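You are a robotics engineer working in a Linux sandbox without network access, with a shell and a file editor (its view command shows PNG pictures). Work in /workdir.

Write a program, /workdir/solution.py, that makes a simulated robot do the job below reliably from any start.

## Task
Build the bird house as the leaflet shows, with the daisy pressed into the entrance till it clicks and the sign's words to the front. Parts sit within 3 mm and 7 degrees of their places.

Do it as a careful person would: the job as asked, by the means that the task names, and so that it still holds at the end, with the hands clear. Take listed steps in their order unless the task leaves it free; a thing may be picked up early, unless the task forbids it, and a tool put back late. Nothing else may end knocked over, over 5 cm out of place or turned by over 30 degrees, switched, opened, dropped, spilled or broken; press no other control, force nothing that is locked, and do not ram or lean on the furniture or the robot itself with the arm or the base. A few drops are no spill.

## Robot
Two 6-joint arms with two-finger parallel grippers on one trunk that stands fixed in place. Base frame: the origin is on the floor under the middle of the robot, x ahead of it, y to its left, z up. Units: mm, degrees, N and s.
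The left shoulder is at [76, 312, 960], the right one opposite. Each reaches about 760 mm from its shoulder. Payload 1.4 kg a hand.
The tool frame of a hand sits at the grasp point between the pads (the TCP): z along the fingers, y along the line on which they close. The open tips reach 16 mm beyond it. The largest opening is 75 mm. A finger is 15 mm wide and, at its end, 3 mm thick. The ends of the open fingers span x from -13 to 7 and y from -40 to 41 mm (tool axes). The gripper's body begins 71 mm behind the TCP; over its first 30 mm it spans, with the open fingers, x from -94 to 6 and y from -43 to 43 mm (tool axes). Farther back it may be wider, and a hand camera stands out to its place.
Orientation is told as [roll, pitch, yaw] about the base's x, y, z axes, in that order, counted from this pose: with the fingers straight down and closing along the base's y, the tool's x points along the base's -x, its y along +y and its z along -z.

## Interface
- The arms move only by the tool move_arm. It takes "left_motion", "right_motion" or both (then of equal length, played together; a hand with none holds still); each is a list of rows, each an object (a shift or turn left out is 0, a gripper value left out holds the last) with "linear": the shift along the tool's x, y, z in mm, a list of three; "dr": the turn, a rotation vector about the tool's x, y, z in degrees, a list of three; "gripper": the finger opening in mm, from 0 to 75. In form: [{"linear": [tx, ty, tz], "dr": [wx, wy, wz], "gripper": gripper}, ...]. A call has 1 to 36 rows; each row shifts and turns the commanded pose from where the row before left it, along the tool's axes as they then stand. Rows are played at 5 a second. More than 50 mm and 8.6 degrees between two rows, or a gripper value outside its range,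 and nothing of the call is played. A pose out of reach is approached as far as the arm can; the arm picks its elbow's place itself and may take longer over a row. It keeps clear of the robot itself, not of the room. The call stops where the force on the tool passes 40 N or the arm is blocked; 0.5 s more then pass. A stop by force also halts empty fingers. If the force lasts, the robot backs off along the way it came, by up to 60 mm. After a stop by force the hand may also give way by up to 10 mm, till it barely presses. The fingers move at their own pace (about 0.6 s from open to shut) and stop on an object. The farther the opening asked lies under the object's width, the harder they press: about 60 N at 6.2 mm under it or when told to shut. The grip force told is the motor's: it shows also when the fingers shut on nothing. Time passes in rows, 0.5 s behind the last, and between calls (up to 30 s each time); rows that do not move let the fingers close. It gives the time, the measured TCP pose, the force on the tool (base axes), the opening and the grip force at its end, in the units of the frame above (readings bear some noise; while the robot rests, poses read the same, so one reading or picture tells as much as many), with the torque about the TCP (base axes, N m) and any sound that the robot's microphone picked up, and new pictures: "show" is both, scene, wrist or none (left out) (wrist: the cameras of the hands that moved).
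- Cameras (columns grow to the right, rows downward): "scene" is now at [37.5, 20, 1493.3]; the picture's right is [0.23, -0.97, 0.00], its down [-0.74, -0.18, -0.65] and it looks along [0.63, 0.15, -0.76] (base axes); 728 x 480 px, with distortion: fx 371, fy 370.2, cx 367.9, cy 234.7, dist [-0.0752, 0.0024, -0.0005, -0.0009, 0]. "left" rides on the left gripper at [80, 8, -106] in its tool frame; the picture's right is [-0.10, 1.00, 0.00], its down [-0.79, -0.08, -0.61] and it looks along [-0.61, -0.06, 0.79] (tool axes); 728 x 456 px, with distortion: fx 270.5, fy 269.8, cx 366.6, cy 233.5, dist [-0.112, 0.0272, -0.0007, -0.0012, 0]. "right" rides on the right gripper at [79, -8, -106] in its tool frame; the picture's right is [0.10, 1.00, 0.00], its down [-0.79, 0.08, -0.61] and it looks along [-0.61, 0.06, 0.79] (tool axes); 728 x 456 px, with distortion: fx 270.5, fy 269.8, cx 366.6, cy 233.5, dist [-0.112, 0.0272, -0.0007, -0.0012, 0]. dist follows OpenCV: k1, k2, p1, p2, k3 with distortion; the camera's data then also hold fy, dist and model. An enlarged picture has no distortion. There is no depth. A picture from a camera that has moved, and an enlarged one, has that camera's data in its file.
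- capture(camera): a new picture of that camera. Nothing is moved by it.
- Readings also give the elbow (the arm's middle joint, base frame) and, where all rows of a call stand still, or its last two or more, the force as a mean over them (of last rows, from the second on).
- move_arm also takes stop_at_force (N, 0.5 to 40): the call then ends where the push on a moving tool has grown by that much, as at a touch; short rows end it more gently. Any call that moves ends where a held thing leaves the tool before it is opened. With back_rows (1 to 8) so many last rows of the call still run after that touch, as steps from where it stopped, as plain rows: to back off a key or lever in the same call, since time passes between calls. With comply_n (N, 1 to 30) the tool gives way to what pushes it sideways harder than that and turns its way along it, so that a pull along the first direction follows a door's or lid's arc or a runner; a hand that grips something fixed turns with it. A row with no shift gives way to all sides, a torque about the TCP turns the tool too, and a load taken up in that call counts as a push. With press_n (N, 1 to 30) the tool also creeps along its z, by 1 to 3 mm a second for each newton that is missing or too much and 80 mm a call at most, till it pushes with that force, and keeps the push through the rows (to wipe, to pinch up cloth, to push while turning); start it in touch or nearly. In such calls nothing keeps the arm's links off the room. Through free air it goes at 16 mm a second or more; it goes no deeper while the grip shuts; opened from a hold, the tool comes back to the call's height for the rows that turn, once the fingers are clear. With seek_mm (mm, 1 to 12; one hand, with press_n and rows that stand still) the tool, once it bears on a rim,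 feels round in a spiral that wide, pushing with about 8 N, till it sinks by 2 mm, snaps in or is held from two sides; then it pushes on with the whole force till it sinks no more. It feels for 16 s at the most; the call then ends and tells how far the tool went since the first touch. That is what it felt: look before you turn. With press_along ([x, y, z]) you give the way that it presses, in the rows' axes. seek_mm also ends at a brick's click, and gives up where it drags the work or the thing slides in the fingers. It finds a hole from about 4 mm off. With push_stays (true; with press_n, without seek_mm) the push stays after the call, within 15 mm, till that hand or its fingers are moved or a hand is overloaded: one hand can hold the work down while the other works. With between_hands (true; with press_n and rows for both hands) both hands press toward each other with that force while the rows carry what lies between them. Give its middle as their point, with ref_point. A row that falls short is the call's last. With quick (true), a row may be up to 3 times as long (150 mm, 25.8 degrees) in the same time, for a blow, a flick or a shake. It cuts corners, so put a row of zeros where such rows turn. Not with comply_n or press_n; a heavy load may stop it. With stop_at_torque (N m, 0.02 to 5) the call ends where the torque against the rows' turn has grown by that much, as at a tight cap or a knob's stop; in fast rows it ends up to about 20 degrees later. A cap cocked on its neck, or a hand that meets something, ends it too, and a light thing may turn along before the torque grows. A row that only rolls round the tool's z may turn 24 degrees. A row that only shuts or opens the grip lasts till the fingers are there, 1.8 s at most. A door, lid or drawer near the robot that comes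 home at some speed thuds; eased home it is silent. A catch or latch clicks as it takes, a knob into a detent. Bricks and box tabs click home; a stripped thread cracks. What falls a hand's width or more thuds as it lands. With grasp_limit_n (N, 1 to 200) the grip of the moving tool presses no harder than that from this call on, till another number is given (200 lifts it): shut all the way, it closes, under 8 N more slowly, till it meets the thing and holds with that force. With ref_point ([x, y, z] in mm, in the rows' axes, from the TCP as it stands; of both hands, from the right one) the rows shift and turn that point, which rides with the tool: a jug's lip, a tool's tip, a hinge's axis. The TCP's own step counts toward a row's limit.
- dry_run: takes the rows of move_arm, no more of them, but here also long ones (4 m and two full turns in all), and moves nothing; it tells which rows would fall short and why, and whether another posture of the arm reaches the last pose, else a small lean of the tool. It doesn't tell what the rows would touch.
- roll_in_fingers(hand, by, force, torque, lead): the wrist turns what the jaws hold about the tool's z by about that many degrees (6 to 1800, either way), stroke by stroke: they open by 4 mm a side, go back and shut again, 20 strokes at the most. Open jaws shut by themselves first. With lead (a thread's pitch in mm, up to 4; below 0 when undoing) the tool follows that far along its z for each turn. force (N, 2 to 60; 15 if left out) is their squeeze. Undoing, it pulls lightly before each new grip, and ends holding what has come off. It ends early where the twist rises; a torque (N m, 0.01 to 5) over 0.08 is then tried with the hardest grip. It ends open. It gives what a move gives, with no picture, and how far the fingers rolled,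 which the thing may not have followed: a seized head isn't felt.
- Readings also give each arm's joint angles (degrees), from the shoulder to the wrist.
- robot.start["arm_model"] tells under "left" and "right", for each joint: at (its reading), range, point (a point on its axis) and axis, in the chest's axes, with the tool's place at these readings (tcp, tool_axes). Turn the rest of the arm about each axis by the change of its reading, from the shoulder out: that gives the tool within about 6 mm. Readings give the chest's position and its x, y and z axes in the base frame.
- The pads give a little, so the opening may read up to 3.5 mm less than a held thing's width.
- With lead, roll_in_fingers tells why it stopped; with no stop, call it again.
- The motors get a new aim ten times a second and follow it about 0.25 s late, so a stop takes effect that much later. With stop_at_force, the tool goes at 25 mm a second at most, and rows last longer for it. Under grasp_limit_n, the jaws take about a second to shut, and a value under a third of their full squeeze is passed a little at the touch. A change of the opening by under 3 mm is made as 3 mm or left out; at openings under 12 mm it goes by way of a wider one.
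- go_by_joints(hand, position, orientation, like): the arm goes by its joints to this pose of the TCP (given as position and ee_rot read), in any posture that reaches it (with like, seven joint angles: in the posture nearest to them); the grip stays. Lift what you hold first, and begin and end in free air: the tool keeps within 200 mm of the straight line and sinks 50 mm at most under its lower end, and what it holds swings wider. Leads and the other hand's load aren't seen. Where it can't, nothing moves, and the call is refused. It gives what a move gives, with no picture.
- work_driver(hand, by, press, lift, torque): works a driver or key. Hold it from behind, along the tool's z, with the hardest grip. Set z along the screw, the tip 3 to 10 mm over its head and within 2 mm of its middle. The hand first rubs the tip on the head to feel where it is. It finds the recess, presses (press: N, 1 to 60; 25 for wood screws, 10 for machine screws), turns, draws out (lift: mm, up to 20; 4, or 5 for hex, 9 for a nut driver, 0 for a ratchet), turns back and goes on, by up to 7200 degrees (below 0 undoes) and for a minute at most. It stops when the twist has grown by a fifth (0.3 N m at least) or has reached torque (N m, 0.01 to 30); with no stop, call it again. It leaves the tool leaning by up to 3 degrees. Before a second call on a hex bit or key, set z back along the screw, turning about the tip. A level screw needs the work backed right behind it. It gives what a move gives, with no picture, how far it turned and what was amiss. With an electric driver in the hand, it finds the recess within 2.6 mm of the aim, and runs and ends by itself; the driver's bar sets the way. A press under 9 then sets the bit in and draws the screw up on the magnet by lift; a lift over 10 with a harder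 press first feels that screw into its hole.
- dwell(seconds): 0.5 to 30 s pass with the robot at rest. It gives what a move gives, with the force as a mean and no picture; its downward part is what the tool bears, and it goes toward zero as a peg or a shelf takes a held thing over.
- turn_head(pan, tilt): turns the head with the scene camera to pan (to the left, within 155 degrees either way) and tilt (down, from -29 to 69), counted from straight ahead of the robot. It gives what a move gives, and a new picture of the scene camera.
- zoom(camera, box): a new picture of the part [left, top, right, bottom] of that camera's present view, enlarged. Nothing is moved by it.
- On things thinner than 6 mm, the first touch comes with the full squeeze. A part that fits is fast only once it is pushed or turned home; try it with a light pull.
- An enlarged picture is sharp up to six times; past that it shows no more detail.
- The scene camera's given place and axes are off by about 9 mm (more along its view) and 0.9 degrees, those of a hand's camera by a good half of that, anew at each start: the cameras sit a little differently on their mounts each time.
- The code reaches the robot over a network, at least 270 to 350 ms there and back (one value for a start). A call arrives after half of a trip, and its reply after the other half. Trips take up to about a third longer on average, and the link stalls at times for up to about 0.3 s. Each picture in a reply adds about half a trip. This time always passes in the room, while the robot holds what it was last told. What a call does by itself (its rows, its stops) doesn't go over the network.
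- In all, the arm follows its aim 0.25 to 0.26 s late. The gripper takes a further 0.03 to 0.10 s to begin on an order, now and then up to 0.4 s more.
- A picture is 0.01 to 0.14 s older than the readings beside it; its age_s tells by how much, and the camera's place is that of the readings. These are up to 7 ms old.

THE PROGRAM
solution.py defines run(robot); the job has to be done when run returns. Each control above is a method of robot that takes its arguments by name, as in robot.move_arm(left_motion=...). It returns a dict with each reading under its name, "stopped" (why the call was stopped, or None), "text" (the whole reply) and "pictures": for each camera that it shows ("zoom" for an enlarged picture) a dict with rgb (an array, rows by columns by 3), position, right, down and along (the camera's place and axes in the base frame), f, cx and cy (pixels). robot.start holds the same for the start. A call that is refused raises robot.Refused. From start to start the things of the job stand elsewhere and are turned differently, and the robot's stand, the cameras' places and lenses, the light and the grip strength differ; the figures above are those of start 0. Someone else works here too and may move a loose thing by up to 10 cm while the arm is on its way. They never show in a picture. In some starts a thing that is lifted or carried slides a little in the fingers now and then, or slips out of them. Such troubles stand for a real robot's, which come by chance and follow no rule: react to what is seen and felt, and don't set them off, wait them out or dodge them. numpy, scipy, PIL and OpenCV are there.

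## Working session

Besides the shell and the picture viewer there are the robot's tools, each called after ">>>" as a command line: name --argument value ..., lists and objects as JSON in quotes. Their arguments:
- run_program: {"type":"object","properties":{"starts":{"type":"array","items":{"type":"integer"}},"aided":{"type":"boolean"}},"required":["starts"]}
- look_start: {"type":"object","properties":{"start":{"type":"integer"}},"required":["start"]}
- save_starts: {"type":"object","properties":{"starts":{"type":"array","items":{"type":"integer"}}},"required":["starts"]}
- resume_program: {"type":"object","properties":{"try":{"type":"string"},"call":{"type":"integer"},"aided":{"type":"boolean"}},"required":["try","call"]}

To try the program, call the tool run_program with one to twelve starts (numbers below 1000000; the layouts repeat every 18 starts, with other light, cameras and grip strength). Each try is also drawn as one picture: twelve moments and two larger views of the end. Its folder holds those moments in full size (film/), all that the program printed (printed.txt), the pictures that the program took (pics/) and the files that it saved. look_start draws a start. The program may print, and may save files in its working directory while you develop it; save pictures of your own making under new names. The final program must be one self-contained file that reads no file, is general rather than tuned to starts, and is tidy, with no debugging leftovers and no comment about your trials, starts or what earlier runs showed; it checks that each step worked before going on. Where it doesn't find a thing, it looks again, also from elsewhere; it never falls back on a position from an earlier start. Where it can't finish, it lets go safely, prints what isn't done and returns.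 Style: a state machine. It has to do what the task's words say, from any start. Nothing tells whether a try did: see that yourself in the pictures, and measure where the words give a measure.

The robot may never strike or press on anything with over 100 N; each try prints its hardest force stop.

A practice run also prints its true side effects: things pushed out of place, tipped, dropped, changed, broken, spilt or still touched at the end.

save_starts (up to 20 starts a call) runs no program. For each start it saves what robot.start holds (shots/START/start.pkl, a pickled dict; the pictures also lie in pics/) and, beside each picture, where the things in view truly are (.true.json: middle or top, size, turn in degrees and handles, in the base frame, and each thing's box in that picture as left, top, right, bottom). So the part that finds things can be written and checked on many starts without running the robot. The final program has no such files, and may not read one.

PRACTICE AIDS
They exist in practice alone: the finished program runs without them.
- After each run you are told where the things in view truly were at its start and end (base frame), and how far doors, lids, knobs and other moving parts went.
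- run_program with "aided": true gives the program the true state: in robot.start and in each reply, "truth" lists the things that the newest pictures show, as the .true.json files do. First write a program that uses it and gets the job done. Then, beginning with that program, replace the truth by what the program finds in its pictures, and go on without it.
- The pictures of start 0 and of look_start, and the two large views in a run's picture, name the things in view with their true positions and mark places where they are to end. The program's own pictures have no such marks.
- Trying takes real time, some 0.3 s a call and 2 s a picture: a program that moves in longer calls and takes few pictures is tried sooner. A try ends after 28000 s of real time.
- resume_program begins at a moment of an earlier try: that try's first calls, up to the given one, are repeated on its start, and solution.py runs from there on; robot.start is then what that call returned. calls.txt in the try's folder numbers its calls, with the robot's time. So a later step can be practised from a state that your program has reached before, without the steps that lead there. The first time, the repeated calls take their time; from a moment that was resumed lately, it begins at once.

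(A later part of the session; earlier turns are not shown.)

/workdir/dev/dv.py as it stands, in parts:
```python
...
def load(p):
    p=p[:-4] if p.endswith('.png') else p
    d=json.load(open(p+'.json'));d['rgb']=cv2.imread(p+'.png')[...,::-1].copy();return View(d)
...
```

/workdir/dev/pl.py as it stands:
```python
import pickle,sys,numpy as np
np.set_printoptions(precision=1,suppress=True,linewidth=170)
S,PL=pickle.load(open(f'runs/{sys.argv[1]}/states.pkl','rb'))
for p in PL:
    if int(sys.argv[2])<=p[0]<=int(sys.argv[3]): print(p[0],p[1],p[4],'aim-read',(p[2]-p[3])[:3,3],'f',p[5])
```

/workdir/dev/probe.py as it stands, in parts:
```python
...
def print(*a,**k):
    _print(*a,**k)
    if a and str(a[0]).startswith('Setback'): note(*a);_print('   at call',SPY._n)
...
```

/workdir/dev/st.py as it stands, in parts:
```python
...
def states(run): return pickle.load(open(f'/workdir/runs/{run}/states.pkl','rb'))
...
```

```bash
cd /workdir && cat src/h_job.py; cat dev/probe.py; cat mk.sh
```

```text
# ---------------------------------------------------------------- the job

PATIENCE = 24  # surveys and setbacks in a row that bring the house no further
GRACE = 6  # so many more serve to put a held part away


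class Job:
    """The state machine: each state is a method that gives the next one."""

    def __init__(self, robot):
        self.link = Link(robot)
        self.scene = Scene(self.link)
        self.hands = [Hand(self.link, name, self.scene) for name in ("left", "right")]
        for hand, other in zip(self.hands, self.hands[::-1]):
            hand.other = other
        self.unready = list(self.hands)
        self.part = self.plan = self.steadying = self.base = None
        self.fruitless, self.fewest_open, self.leeway = 0, len(STEPS), 1.0

    def run(self, state):
        while state:
            try:
                state = state()
            except Trouble as trouble:
                print(f"Setback: {trouble}.")
                self.fruitless += 1
                state = self.recover if self.fruitless < PATIENCE + GRACE else self.give_up

    @property
    def holder(self):
        return next((hand for hand in self.hands if hand.part), None)

    def survey(self):
        self.fruitless, self.plan = self.fruitless + 1, None
        if self.fruitless > PATIENCE + (GRACE if self.holder else 0):
            return self.give_up
        for hand in self.hands:
            hand.park()
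        self.scene.survey()
        return self.take_bearings if self.unready else self.choose

    def take_bearings(self):
        self.unready[0].take_bearings()
        self.unready.pop(0).park()
        self.scene.origin = np.mean([hand.errors[12:15] for hand in self.hands], 0)
        return self.take_bearings if self.unready else self.survey

    def choose(self):
        """Picks the next step of the leaflet, the part for it and the way to get it there."""
        scene, steps = self.scene, self.scene.open_steps()
        if not steps:
            return self.finish
        if len(steps) < self.fewest_open:
            self.fruitless, self.fewest_open = 0, len(steps)
        kind, held = STEPS[steps[0]].kind, self.holder and [self.holder.part]
        if held and (held[0].kind is not kind or self.holder.setbacks > 2 or self.fruitless > PATIENCE):
            return self.stow
        can_shove = scene.astray() > 1 and not held and len(steps) < len(STEPS)
        if can_shove and steps[0] <= 4 and scene.astray() > self.leeway:
            return self.turn_plate
        goal = scene.slot(steps[0])
        if len(steps) == len(STEPS):
            goal = min(map(scene.slot, (2, 3)), key=lambda place: norm(place.pose[:3, 3] - self.hands[0].shoulder))
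        parts = held or sorted((part for part in scene.standing() if part.kind is kind and part.step is None),
                               key=lambda part: norm(part.pose[:3, 3] - scene.bases["plate"][:3, 3]))
        if not parts:
            return self.search
        for planner in (self.plan_direct, self.plan_by_socket, self.plan_by_rest):
            for self.part in parts:
                self.plan = planner(self.part, goal)
                if self.plan:
                    return self.steady if held else self.pick
            if can_shove:
                return self.turn_plate
        if held:
            return self.stow
        raise Trouble(f"the {kind.name} cannot be brought to its place")

    def search(self):
        """Looks with the hands' cameras for parts that the head's camera does not show."""
        for hand in self.hands:
            hand.look_around()
            hand.park()
        return self.survey

    def stow(self):
        """Gets rid of a held part that cannot go to its place now."""
        hand = self.holder
        self.part, room = hand.part, hand.room()
        stops = self.scene.rests(self.part) + (self.scene.holders(self.part.kind) if hand.setbacks < 5 else [])
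        self.plan = min((direct_plan([hand], self.part, stop, room) for stop in stops), key=cost_of, default=None)
        if self.plan and hand.setbacks < 7:
            return self.carry
        hand.put_down()
        return self.survey

    def plan_direct(self, part, goal):
        hands = sorted(self.hands, key=lambda hand: norm(hand.shoulder - part.pose[:3, 3]))
        if part.kind is not A_DAISY:
            return direct_plan(hands, part, goal, hands[0].room(part))
        gable = self.scene.built(goal.guides[0])
        for hand in hands:
            helper = hand.other
            found = ways(helper, gable.kind, STEADYING, self.scene.pose_of(gable), Z, helper.room(gable), PICK_PLAY)
            for grasp in sorted(found, key=lambda grasp: grasp.cost + found[grasp].cost)[:3]:
                balls = arm_balls(helper, helper.solve([found[grasp].part @ grasp.hand])[0], hand_balls(12))[0]
                if plan := direct_plan([hand], part, goal, Room(self.scene.obstacles(part), balls)):
                    self.steadying = gable, grasp, found[grasp]
                    return plan
        return None

    def plan_by_socket(self, part, goal):
        return detour_plan(self.hands, part, goal, self.scene.sockets(part, goal), self.hands[0].room(part))

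    def plan_by_rest(self, part, goal):
        stops = self.scene.sockets(part, goal) + self.scene.rests(part)
        return detour_plan(self.hands, part, goal, stops, self.hands[0].room(part))

    @property
    def two_handed(self):
        return self.part.kind is A_DAISY and self.plan.goal.step is not None

    def turn_plate(self):
        scene = self.scene
        if scene.astray() < 4:
            self.leeway += 0.4
        strokes = [(stroke, hand, handle) for handle in map(scene.built, range(8)) if handle
                   for hand in self.hands if (stroke := hand.stroke(handle, scene.way_home()))]
        if not strokes:
            raise Trouble("the plate cannot be turned")
        stroke, hand, handle = min(strokes, key=lambda option: option[0][0])
        hand.shove(handle, *stroke[1:])
        return self.survey

    def pick(self):
        self.plan.arm.take(self.part, self.plan)
        return self.steady

    def steady(self):
        """The other hand takes hold of the gable into which the daisy is pressed."""
        if self.two_handed:
            self.plan.arm.other.grasp(*self.steadying)
        return self.carry

    def carry(self):
        self.base = self.plan.arm.carry(self.plan)
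        return self.insert

    def insert(self):
        hand = self.plan.arm
        if not self.plan.goal.sink:
            hand.lay_down(self.plan, self.base)
        elif self.two_handed:
            hand.press_home(hand.enter(self.plan, self.base))
        else:
            hand.push_home(hand.enter(self.plan, self.base), self.plan.goal.sink)
        return self.release

    def release(self):
        self.plan.arm.let_go(self.plan.grasp, self.plan.place)
        if self.two_handed:
            self.plan.arm.other.let_go(*self.steadying[1:])
        return self.check

    def check(self):
        """Looks, from a second place if need be, whether the part sits as it should."""
        hand, part, goal = self.plan.arm, self.part, self.plan.goal
        seat = hand.sight_seat(part, self.plan)
        if seat is None or not seated(part.kind, goal.slot, seat):
            hand.step_back()
            seat = hand.sight_seat(part, self.plan)
        if seat is None:
            raise Trouble(f"the {part.kind.name} is not to be seen in its place")
        self.scene.settle(part, goal, seat)
        if part.step != goal.step:
            raise Trouble(f"the {part.kind.name} does not sit right")
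        return self.survey

    def recover(self):
        if self.holder:
            self.holder.setbacks += 1
            self.holder.taken_by.cost += 1.0
        elif self.plan:
            self.plan.grasp.cost += 1.5
        for hand in sorted(self.hands, key=lambda hand: not hand.part):
            hand.back_off()
        return self.survey

    def finish(self):
        print("The bird house is built.")

    def give_up(self):
        for hand in self.hands:
            for action in (hand.back_off, hand.park, *[hand.put_down, hand.park] * bool(hand.part)):
                try:
                    action()
                except Trouble as trouble:
                    print(f"While letting go: {trouble}.")
        print("Not done:", ", ".join(STEPS[step].kind.name for step in self.scene.open_steps()))


def run(robot):
    job = Job(robot)
    job.run(job.survey)


import pickle, base64, io, os, zlib
KN={'corner post':A_POST,'side wall':A_WALL,'plain gable':A_GABLE,'entrance gable':AN_ENTRANCE,'daisy ring':A_DAISY,'garden sign':A_SIGN,'picket fence':A_FENCE,'pitched roof':A_ROOF,'wooden bird':A_BIRD}
NAMES={id(k.shape):k.name for k in KN.values()};NAMES.update({id(v):k for k,v in BASES.items()})
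_locate=locate
_vis=open('vision.txt','w')
def locate(views,shape,pose,spread,span=None,cover=(),axes=None):
    s=_locate(views,shape,pose,spread,span,cover,axes);pose=min(np.reshape(pose,(-1,4,4)),key=lambda p:norm(offset(p,s.pose)))
    _vis.write(f"{SPY._n} {NAMES.get(id(shape),'house')} sup={s.support:.2f} n={s.shown:.0f} d={offset(pose,s.pose)} at={s.pose[:3,3].round(1)} yaw={yaw_of(s.pose):.1f} up={s.pose[2,2]:.2f}\n");_vis.flush()
    LOG.append((SPY._n,NAMES.get(id(shape),'house'),[(getattr(v,'call',None),v.pose) for v in views],pose,s.pose,s.support,axes))
    return s
_vinit=View.__init__
def _vi(self,picture): _vinit(self,picture);self.call=SPY._n
View.__init__=_vi
def note(*a): SPY._f.write('# '+' '.join(map(str,a))+'\n');SPY._f.flush()
_play=Arm.play
PLAYS=[]
def _p(s,*a,**k):
    r=_play(s,*a,**k);PLAYS.append((SPY._n,s.name,s.aim,s.read,s.joints,s.force,np.array(s.reading('ft_torque'))));return r
Arm.play=_p
def report(sc):
    print('bases',{k:(v[:2,3].round(1).tolist(),round(float(yaw_of(v)),1)) for k,v in sc.bases.items()})
    for p in sc.parts:
        T=sc.pose_of(p)
        print('  ',p.kind.name,p.step,None if T is None else (apply(T,p.kind.shape.middle).round(1),round(float(yaw_of(T)),1),round(float(np.degrees(np.arccos(min(1,T[2,2])))),1)))

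class _Pk(pickle.Pickler):
    def persistent_id(s,o):
        if isinstance(o,Kind): return 'K'+o.name
        if isinstance(o,Link): return 'L'
        if isinstance(o,type) and globals().get(o.__name__) is o: return 'T'+o.__name__
        if isinstance(o,np.ndarray) and o.size>20000: return 'N'
class _Un(pickle.Unpickler):
    def persistent_load(s,i):
        return {'K':lambda:[k for k in KN.values() if k.name==i[1:]][0],'L':lambda:s.link,'T':lambda:globals()[i[1:]],'N':lambda:None}[i[0]]()
def save_state(job,name):
    b=io.BytesIO();_Pk(b).dump(job);STATES[SPY._n,name]=zlib.compress(b.getvalue())
STATES={};RESUME=None
def resumed(robot):
    name,blob=RESUME;u=_Un(io.BytesIO(zlib.decompress(base64.b64decode(blob))));u.link=Link(robot);job=u.load();job.scene.chart=None
    if 'left_position' not in u.link.latest: u.link.call('dwell',seconds=0.5)
    return job,getattr(job,name)
def _wrap(name):
    f=getattr(Job,name)
    def g(s):
        note(name,s.part and s.part.kind.name,s.plan and s.plan.goal.step,*([f'{s.plan.arm.name[0].upper()}{s.plan.grasp.width:.0f}/{s.plan.grasp.tilt}'] if s.plan else []));save_state(s,name);return f(s)
    g.__name__=name;setattr(Job,name,g)
for _n,_f in list(vars(Job).items()):
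    if callable(_f) and _f.__code__.co_argcount==1 and _n!='run': _wrap(_n)
_sp=Hand.sight_place
def _sight_place(s,plan,base):
    b,g=_sp(s,plan,base);P=s.pose@s.hold;k=s.part.kind
    note('  mouth',(apply(inv(g)@P,k.mouth)-k.mouth-(0,0,plan.goal.sink)).round(1).tolist(),'rot',rotvec(inv(g)@P).round(1),'lag',offset(s.read,s.aim).round(1)[:3]);return b,g
Hand.sight_place=_sight_place
_ld=Hand.lead
def _lead(s,goal,c):
    r=_ld(s,goal,c)
    if c[-1][2]<0: note('  rub' if len(c)>9 else '  lead',round(c[-1][2],1),'->',offset(goal,s.pose@s.hold).round(1))
    return r
Hand.lead=_lead
_fl=Hand.felt
def _felt(s,goal,sink,touches):
    g=_fl(s,goal,sink,touches)
    if touches: note('  felt',str(offset(goal,g)[:3].round(1).tolist()).replace(' ',''))
    return g
Hand.felt=_felt
_ph=Hand.push_home
def _push(s,goal,*a):
    try: _ph(s,goal,*a)
    finally: note('  push_home',offset(goal,s.pose@s.hold).round(1))
Hand.push_home=_push
_ss=Hand.sight_seat
def _seat(s,part,plan):
    r=_ss(s,part,plan);note('  seat',r is not None and (seated(part.kind,plan.goal.slot,r),offset(nearest_twin(part.kind,plan.goal.slot,r),r).round(1)));return r
Hand.sight_seat=_seat
_print=print
def print(*a,**k):
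    _print(*a,**k)
    if a and str(a[0]).startswith('Setback'): note(*a);_print('   at call',SPY._n)
def run(robot):
    if RESUME: job,state=resumed(robot);job.run(state)
    else: job=Job(robot);job.run(job.survey)
PATIENCE=12
#!/bin/bash
# dev build: [-r run call] [experiment files]   (-r embeds the job's state at that call, for resume_program)
cd /workdir; : > /tmp/resume.py
if [ "$1" = -r ]; then python - $2 $3 > /tmp/resume.py <<'P'
import sys,pickle,base64
S=pickle.load(open(f'runs/{sys.argv[1]}/states.pkl','rb'))[0];k=[k for k in S if k[0]==int(sys.argv[2])][0]
print(f'CALL0={k[0]}\nRESUME=({k[1]!r},{base64.b64encode(S[k])!r})');print(k,file=sys.stderr)
P
shift 3; fi
cat src/*.py dev/probe.py /tmp/resume.py "$@" dev/spy.py > solution.py; python -m py_compile solution.py
```

```bash
cd /workdir && ls runs | tail -8; cat sp.sh; cat dev/show.py; grep -n "Setback" runs/029_start25/spy.txt | head -20; ./sp.sh 029_start25 480 545 170
```

```text
028_start44
028_start6
029_start11
029_start12
029_start21
029_start25
029_start4
029_start5
#!/bin/bash
# sp.sh run from to : short spy log
awk -v a=${2:-0} -v b=${3:-99999} '$1!="#"{n=$1} n>=a && n<=b' runs/$1/spy.txt | grep -v -E "^[0-9]+ (capture|zoom)" | sed 's/stopped=None {}//; s/move_arm//; s/_motion//; s/ g=[0-9.]*//; s/[{}'"'"']//g; s/, / /g; s/  */ /g' | cut -c1-${4:-200}
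# usage: show.py run call [call...] : pictures used in the fits logged at these calls, with fitted outlines
exec(open('/workdir/dev/dv.py').read())
SH={k.name:k.shape for k in (A_POST,A_WALL,A_GABLE,AN_ENTRANCE,A_DAISY,A_SIGN,A_FENCE,A_ROOF,A_BIRD)};SH.update(BASES)
def pic(run,n):
    fs=sorted(glob.glob(f'/workdir/runs/{run}/pics/*.png'),key=lambda p:int(p.split('/')[-1].split('_')[0]));fs=[f for f in fs if '/000_' not in f]
    ns=[int(l.split()[0]) for l in open(f'/workdir/runs/{run}/spy.txt') if l.split()[1] in ('capture','zoom','turn_head')]
    return load(fs[len(fs)-len(ns)+ns.index(n)])
def show(run,calls,overlay=True,s=1):
    L=pickle.load(open(f'/workdir/runs/{run}/log.pkl','rb'));ims=[]
    for c in calls:
        es=[e for e in L if any(n==c for n,_ in e[2])]
        v=pic(run,c)
        im=cv2.resize(v.rgb[...,::-1],None,fx=s,fy=s,interpolation=cv2.INTER_CUBIC)
        if es and overlay:
            v.pose=[p for n,p in es[0][2] if n==c][0]
            things=[(SH[e[1]],e[4]) for e in es if e[1] in SH]
            for k,t in enumerate(things): draw(v,[t],[o for o in things if o[0] is not t[0]],s,im,[(0,0,255),(255,0,0),(0,255,255),(255,0,255)][k%4])
        cv2.putText(im,str(c),(5,20),0,.7,(255,255,255),2);ims.append(im)
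    return ims
if __name__=='__main__':
    a=sys.argv[1:];raw='raw' in a;a=[x for x in a if x!='raw']
    ims=show(a[0],[int(x) for x in a[1:]],not raw);sheet(ims,2 if len(ims)>1 else 1,size=(728,456))
730:# Setback: the daisy is not to be seen in its place.
775:# Setback: the entrance gable is not where it was.
812:# Setback: the daisy has slid in the fingers.
907:# Setback: the post is not where it was.
937:# Setback: the post has slid in the fingers.
480 left: 1 t=900.0 p=[414.3 -14.9 884.0] r=[5.5 -39.7 -4.8] f=[0.0 -0.8 -0.4] gap=74.9 
481 left: 8 t=902.6 p=[403.7 -14.2 925.5] r=[5.4 -39.5 -5.0] f=[0.9 0.7 -1.3] gap=74.9 
# check entrance gable 7 L71/40
# seat (np.True_ array([-0.5 -0.8 0.1 0.3 -0.2 -0.3]))
# survey entrance gable 7 L71/40
484 left: 36 t=912.2 p=[329.7 467.6 997.0] r=[6.5 -12.1 37.6] f=[0.1 -0.1 -1.3] gap=74.9 
485 left: 13 t=915.7 p=[194.6 524.9 1019.4] r=[0.1 -5.3 55.2] f=[1.9 2.7 0.7] gap=74.9 
486 turn_head pan: 0 tilt: 52 t=917.1 p=[195.9 -523.9 1021.4] r=[-0.2 -4.9 -55.0] f=[-0.5 1.0 0.3] gap=28.3 
# choose entrance gable None
# pick daisy 8 R30/-20
489 right: 12 t=927.6 p=[335.8 -495.7 831.2] r=[5.1 20.3 -122.9] f=[-0.4 -1.8 0.0] gap=44.1 
492 right: 4 t=930.8 p=[339.5 -486.1 808.0] r=[5.4 19.9 -122.8] f=[1.8 -2.3 -1.5] gap=44.1 
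493 right: 5 t=932.8 p=[343.1 -478.8 791.2] r=[4.9 20.1 -122.3] f=[-0.2 0.4 0.9] gap=44.1 
494 right: 1 t=933.9 p=[343.2 -480.0 790.6] r=[5.0 20.0 -122.7] f=[-0.2 -0.9 0.9] gap=44.1 
495 right: 1 t=935.2 p=[342.6 -479.4 791.8] r=[5.0 20.4 -122.7] f=[-0.1 0.0 1.4] gap=26.9 
496 right: 6 t=937.3 p=[341.5 -478.5 820.9] r=[4.7 20.5 -122.8] f=[0.0 -0.1 -1.0] gap=26.9 
# steady daisy 8 R30/-20
497 left: 35 t=945.4 p=[421.5 23.9 908.2] r=[0.3 -67.8 -90.1] f=[-4.0 0.9 0.7] gap=17.8 
500 left: 6 t=949.1 p=[424.4 -4.4 897.4] r=[-0.1 -67.4 -90.1] f=[-0.7 0.6 -0.2] gap=17.8 
501 left: 5 t=951.0 p=[422.9 -20.0 892.1] r=[-0.2 -67.5 -89.5] f=[-0.6 2.0 1.1] gap=17.8 
502 left: 1 t=952.1 p=[422.7 -22.0 892.4] r=[0.5 -67.7 -90.3] f=[1.8 -0.4 0.4] gap=17.8 
503 left: 1 t=953.3 p=[422.0 -19.9 890.3] r=[-0.9 -67.4 -89.0] f=[1.8 -1.2 -0.3] gap=17.8 
504 left: 1 t=954.4 p=[421.8 -21.1 890.9] r=[-0.9 -67.5 -89.1] f=[-1.1 0.1 1.0] gap=17.8 
505 left: 1 t=955.6 p=[421.5 -21.3 890.6] r=[-0.4 -67.6 -89.8] f=[-0.2 0.1 1.1] gap=3.1 
# carry daisy 8 R30/-20
506 right: 36 t=987.2 p=[413.8 -217.5 881.6] r=[21.6 -36.0 -51.3] f=[-0.2 -0.2 -0.4] gap=26.9 
507 right: 30 t=994.1 p=[339.2 -11.5 861.6] r=[43.2 -64.6 -38.9] f=[-1.1 -0.5 0.7] gap=26.9 
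# mouth [[-0.6 0.2 29.5]] rot [0.6 0.3 9.6] lag [-1.4 1. -0.6]
# insert daisy 8 R30/-20
510 right: 6 t=1000.6 p=[348.2 -12.2 865.4] r=[59.3 -58.8 -52.7] f=[-0.1 0.7 0.9] gap=26.9 
511 right: 4 t=1002.4 p=[358.3 -12.9 865.7] r=[59.6 -58.5 -53.1] f=[-0.9 -1.7 -0.5] gap=26.9 
# mouth [[1.9 -0.3 11.3]] rot [ 0.2 -0.7 -0.8] lag [ 0.3 -0.3 0.9]
514 right: 2 t=1008.0 p=[357.1 -14.3 862.9] r=[57.7 -58.8 -52.1] f=[-1.5 -1.4 -2.4] gap=26.9 
515 right: 4 t=1009.7 p=[365.8 -14.5 863.6] r=[57.8 -58.9 -52.1] f=[-0.1 -1.0 -0.6] gap=26.9 
# mouth [[-0.9 0.1 3.7]] rot [0.1 0. 0.1] lag [-0.2 0.5 1.3]
518 right: 4 t=1015.5 p=[372.8 -15.0 864.2] r=[57.8 -58.9 -52.1] f=[-1.4 0.4 0.3] gap=26.9 
# lead -2.6 -> [-0.8 -0.4 -3.1 0.2 0.1 0.1]
519 right: 2 t=1016.8 p=[375.6 -14.3 865.1] r=[58.1 -58.8 -52.3] f=[-2.0 -0.3 2.7] gap=26.9 
# lead -5.5 -> [ 0.4 -0.4 -5.9 0.2 0. -0.1]
520 right: 6 left_motion: 6 t=1018.9 p=[422.1 -21.1 887.6] r=[-1.4 -67.4 -88.1] f=[-1.8 0.8 14.0] gap=3.1 
521 right: 6 left_motion: 6 t=1021.0 p=[421.5 -21.3 886.8] r=[-2.5 -67.5 -87.4] f=[0.5 1.1 13.6] gap=3.1 
522 right: 6 left_motion: 6 t=1023.0 p=[421.1 -21.6 886.6] r=[-2.6 -67.7 -87.3] f=[2.3 0.6 13.1] gap=3.1 
523 right: 6 left_motion: 6 t=1025.2 p=[420.5 -22.4 886.8] r=[-3.1 -67.9 -87.0] f=[4.4 1.3 13.3] gap=3.1 
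524 right: 6 left_motion: 6 t=1027.3 p=[419.1 -22.1 886.4] r=[-3.4 -68.1 -86.9] f=[6.2 1.1 14.1] gap=3.1 
525 right: 6 left_motion: 6 t=1029.4 p=[417.5 -21.8 885.2] r=[-4.0 -68.1 -86.4] f=[8.0 0.1 13.6] gap=3.1 
526 right: 6 left_motion: 6 t=1031.4 p=[416.5 -22.3 885.0] r=[-4.3 -68.2 -86.2] f=[9.8 1.0 13.6] gap=3.1 
527 right: 6 left_motion: 6 t=1034.1 p=[423.7 -24.0 889.9] r=[-0.3 -69.2 -89.5] f=[2.6 0.1 0.1] gap=3.1 stopped=stopped in row 6 (left hand): the arm was blocked; the com
528 left: 4 t=1035.9 p=[422.5 -23.3 890.3] r=[-0.1 -69.4 -89.6] f=[4.8 -0.3 2.8] gap=3.1 stopped=None stops so far: 1stops so far: 1
# release daisy 8 R30/-20
529 right: 1 t=1037.2 p=[381.1 -16.5 863.3] r=[56.2 -60.0 -51.7] f=[-0.8 0.6 -0.1] gap=37.8 stopped=None stops so far: 1stops so far: 1
530 right: 8 t=1039.7 p=[342.4 -21.9 876.9] r=[56.7 -60.2 -52.7] f=[2.1 2.4 -2.0] gap=37.8 stopped=None stops so far: 1stops so far: 1
531 left: 1 t=1040.9 p=[416.7 -24.1 887.3] r=[-2.7 -68.7 -87.8] f=[0.5 0.8 1.6] gap=12.2 stopped=None stops so far: 1stops so far: 1
532 left: 8 t=1043.4 p=[404.6 16.5 894.8] r=[-7.6 -67.5 -84.3] f=[0.0 -0.3 -0.4] gap=12.2 stopped=None stops so far: 1stops so far: 1
# check daisy 8 R30/-20
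# seat False
535 right: 4 t=1046.7 p=[343.3 -26.2 911.5] r=[56.9 -60.5 -53.4] f=[-0.5 0.4 -0.8] gap=37.8 stopped=None stops so far: 1stops so far: 1
# seat False
# Setback: the daisy is not to be seen in its place.
# recover daisy 8 R30/-20
# survey daisy 8 R30/-20
538 left: 35 t=1060.5 p=[197.4 527.8 1017.3] r=[-0.1 -4.4 54.5] f=[0.3 1.5 -0.3] gap=12.2 stopped=None stops so far: 1stops so far: 1
539 right: 36 t=1069.0 p=[378.4 -430.0 952.0] r=[-10.2 -31.6 -31.8] f=[0.2 0.5 -0.3] gap=37.8 stopped=None stops so far: 1stops so far: 1
540 right: 19 t=1073.6 p=[189.3 -525.3 1017.7] r=[0.2 -5.2 -56.0] f=[1.0 -0.3 -0.7] gap=37.8 stopped=None stops so far: 1stops so far: 1
541 turn_head pan: 0 tilt: 52 t=1075.0 p=[189.1 -525.5 1018.0] r=[0.1 -5.2 -56.0] f=[0.7 0.6 -0.1] gap=37.8 stopped=None stops so far: 1stops so far: 1
```

```bash
cd /workdir && grep -E "^52[6-9]" runs/029_start25/spy.txt; awk '$1>=526 && $1<=545' runs/029_start25/vision.txt | cut -c1-190; python - <<'P'
import pickle
P=pickle.load(open('runs/029_start25/states.pkl','rb'))
print(type(P),len(P))
P
python dev/pl.py 029_start25 518 533; python dev/show.py 029_start25 517 533 536 543 raw
```

```text
526 move_arm {'right_motion': 6, 'left_motion': 6} t=1031.4 p=[416.5, -22.3, 885.0] r=[-4.3, -68.2, -86.2] f=[9.8, 1.0, 13.6] gap=3.1 g=53.3 stopped=None {}
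527 move_arm {'right_motion': 6, 'left_motion': 6} t=1034.1 p=[423.7, -24.0, 889.9] r=[-0.3, -69.2, -89.5] f=[2.6, 0.1, 0.1] gap=3.1 g=52.6 stopped=stopped in row 6 (left hand): the arm was blocked; the commanded pose is now the measured one {'heard': 'snap', 'stops so far': 1}heard: snap | stops so far: 1 | stopped in row 6 (left hand): the arm was blocked; the commanded pose is now the measured one
528 move_arm {'left_motion': 4} t=1035.9 p=[422.5, -23.3, 890.3] r=[-0.1, -69.4, -89.6] f=[4.8, -0.3, 2.8] gap=3.1 g=53.5 stopped=None {'stops so far': 1}stops so far: 1
529 move_arm {'right_motion': 1} t=1037.2 p=[381.1, -16.5, 863.3] r=[56.2, -60.0, -51.7] f=[-0.8, 0.6, -0.1] gap=37.8 g=0.0 stopped=None {'stops so far': 1}stops so far: 1
534 plate sup=0.93 n=101 d=[-0.44 -0.84  0.43 -0.03  0.43  0.1 ] at=[444.9 -38.1 766.4] yaw=-89.5 up=1.00
534 daisy sup=0.33 n=641 d=[ 3.06  1.72  0.27 -2.61  0.77  3.73] at=[422.7 -35.6 851.4] yaw=89.3 up=-0.02
537 plate sup=0.63 n=13 d=[ 0.93  0.42  0.23 -0.    0.   -0.15] at=[446.2 -39.5 766.2] yaw=-89.8 up=1.00
537 plate sup=0.60 n=12 d=[ 6.84 -1.96  2.64 -0.02 -0.06 -0.17] at=[463.5 -45.4 760.2] yaw=-89.8 up=1.00
537 plate sup=0.58 n=12 d=[ 0.04  0.42  0.49  0.06 -0.06  0.05] at=[463.9 -45.5 756.5] yaw=-89.7 up=1.00
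537 house sup=0.44 n=204 d=[ 1.87 -0.86  1.81  0.16  0.58 -0.52] at=[444.9 -40.5 767.8] yaw=-90.1 up=1.00
537 house sup=0.52 n=109 d=[-1.04  5.38  1.77  0.65  0.34  0.94] at=[431.5 -37.5 767.8] yaw=-88.7 up=1.00
537 house sup=0.56 n=119 d=[-0.12  3.2   0.85 -0.11  0.05  0.59] at=[434.7 -37.3 768.8] yaw=-88.1 up=1.00
537 daisy sup=0.45 n=524 d=[ 1.49  1.49 -1.82 -2.49 -0.31  4.06] at=[410.6 -36.5 851.8] yaw=94.5 up=-0.08
542 plate sup=0.99 n=158 d=[ 0.02  0.1   0.06  0.   -0.    0.  ] at=[445.9 -38.6 766.1] yaw=-89.6 up=1.00
542 left sup=0.85 n=417 d=[ 0.01  0.    0.02 -0.   -0.   -0.  ] at=[503.2 231.5 756. ] yaw=-88.6 up=1.00
542 right sup=0.75 n=161 d=[-0.   -0.01  0.02  0.   -0.    0.04] at=[ 512.6 -360.4  756. ] yaw=-89.3 up=1.00
543 daisy sup=0.20 n=269 d=[ 0.04 -0.06  0.03  0.21 -0.78  0.05] at=[423.8 -38.8 849.9] yaw=-90.4 up=-0.00
543 daisy sup=0.79 n=329 d=[ 0.09 -5.45  4.01  4.17  0.83  0.72] at=[419.9 -38.9 844.5] yaw=-88.8 up=-0.07
544 post sup=0.29 n=88 d=[-0.04 -0.   -0.    0.01 -0.19 -1.86] at=[425.1   3.6 764.7] yaw=-90.9 up=1.00
545 post sup=0.29 n=103 d=[-0.57  0.24  0.05  0.23  0.14  0.73] at=[425.8   3.8 766. ] yaw=-88.9 up=1.00
545 post sup=0.46 n=118 d=[-0.17 -3.98 -3.07 -1.75 -3.08 -0.56] at=[421.6   3.4 773.9] yaw=-90.1 up=1.00
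<class 'tuple'> 2
518 right [ 54.9  22.2 146.8 -56.7 133.2  42.7] aim-read [0.8 1.4 0.3] f [-1.4  0.4  0.3]
519 right [ 54.5  22.3 146.3 -56.7 132.8  42.5] aim-read [ 0.9  0.6 -0.6] f [-2.  -0.3  2.7]
528 left [ 26.9  29.1 112.3 -11.9  33.7 -34.4] aim-read [-4.5 -2.5 -2.4] f [ 4.8 -0.3  2.8]
529 right [ 54.1  22.8 145.1 -55.3 133.6  41.6] aim-read [0.5 0.9 1. ] f [-0.8  0.6 -0.1]
530 right [ 60.2  15.4 150.3 -50.7 139.8  45.2] aim-read [-3.2  3.1  0.1] f [ 2.1  2.4 -2. ]
531 left [ 27.3  29.  112.3 -10.3  33.6 -34.8] aim-read [ 1.3 -1.7  0.6] f [0.5 0.8 1.6]
532 left [ 22.5  24.3 114.6   1.2  29.6 -43. ] aim-read [ 5.9 -0.3  5.9] f [ 0.  -0.3 -0.4]
```

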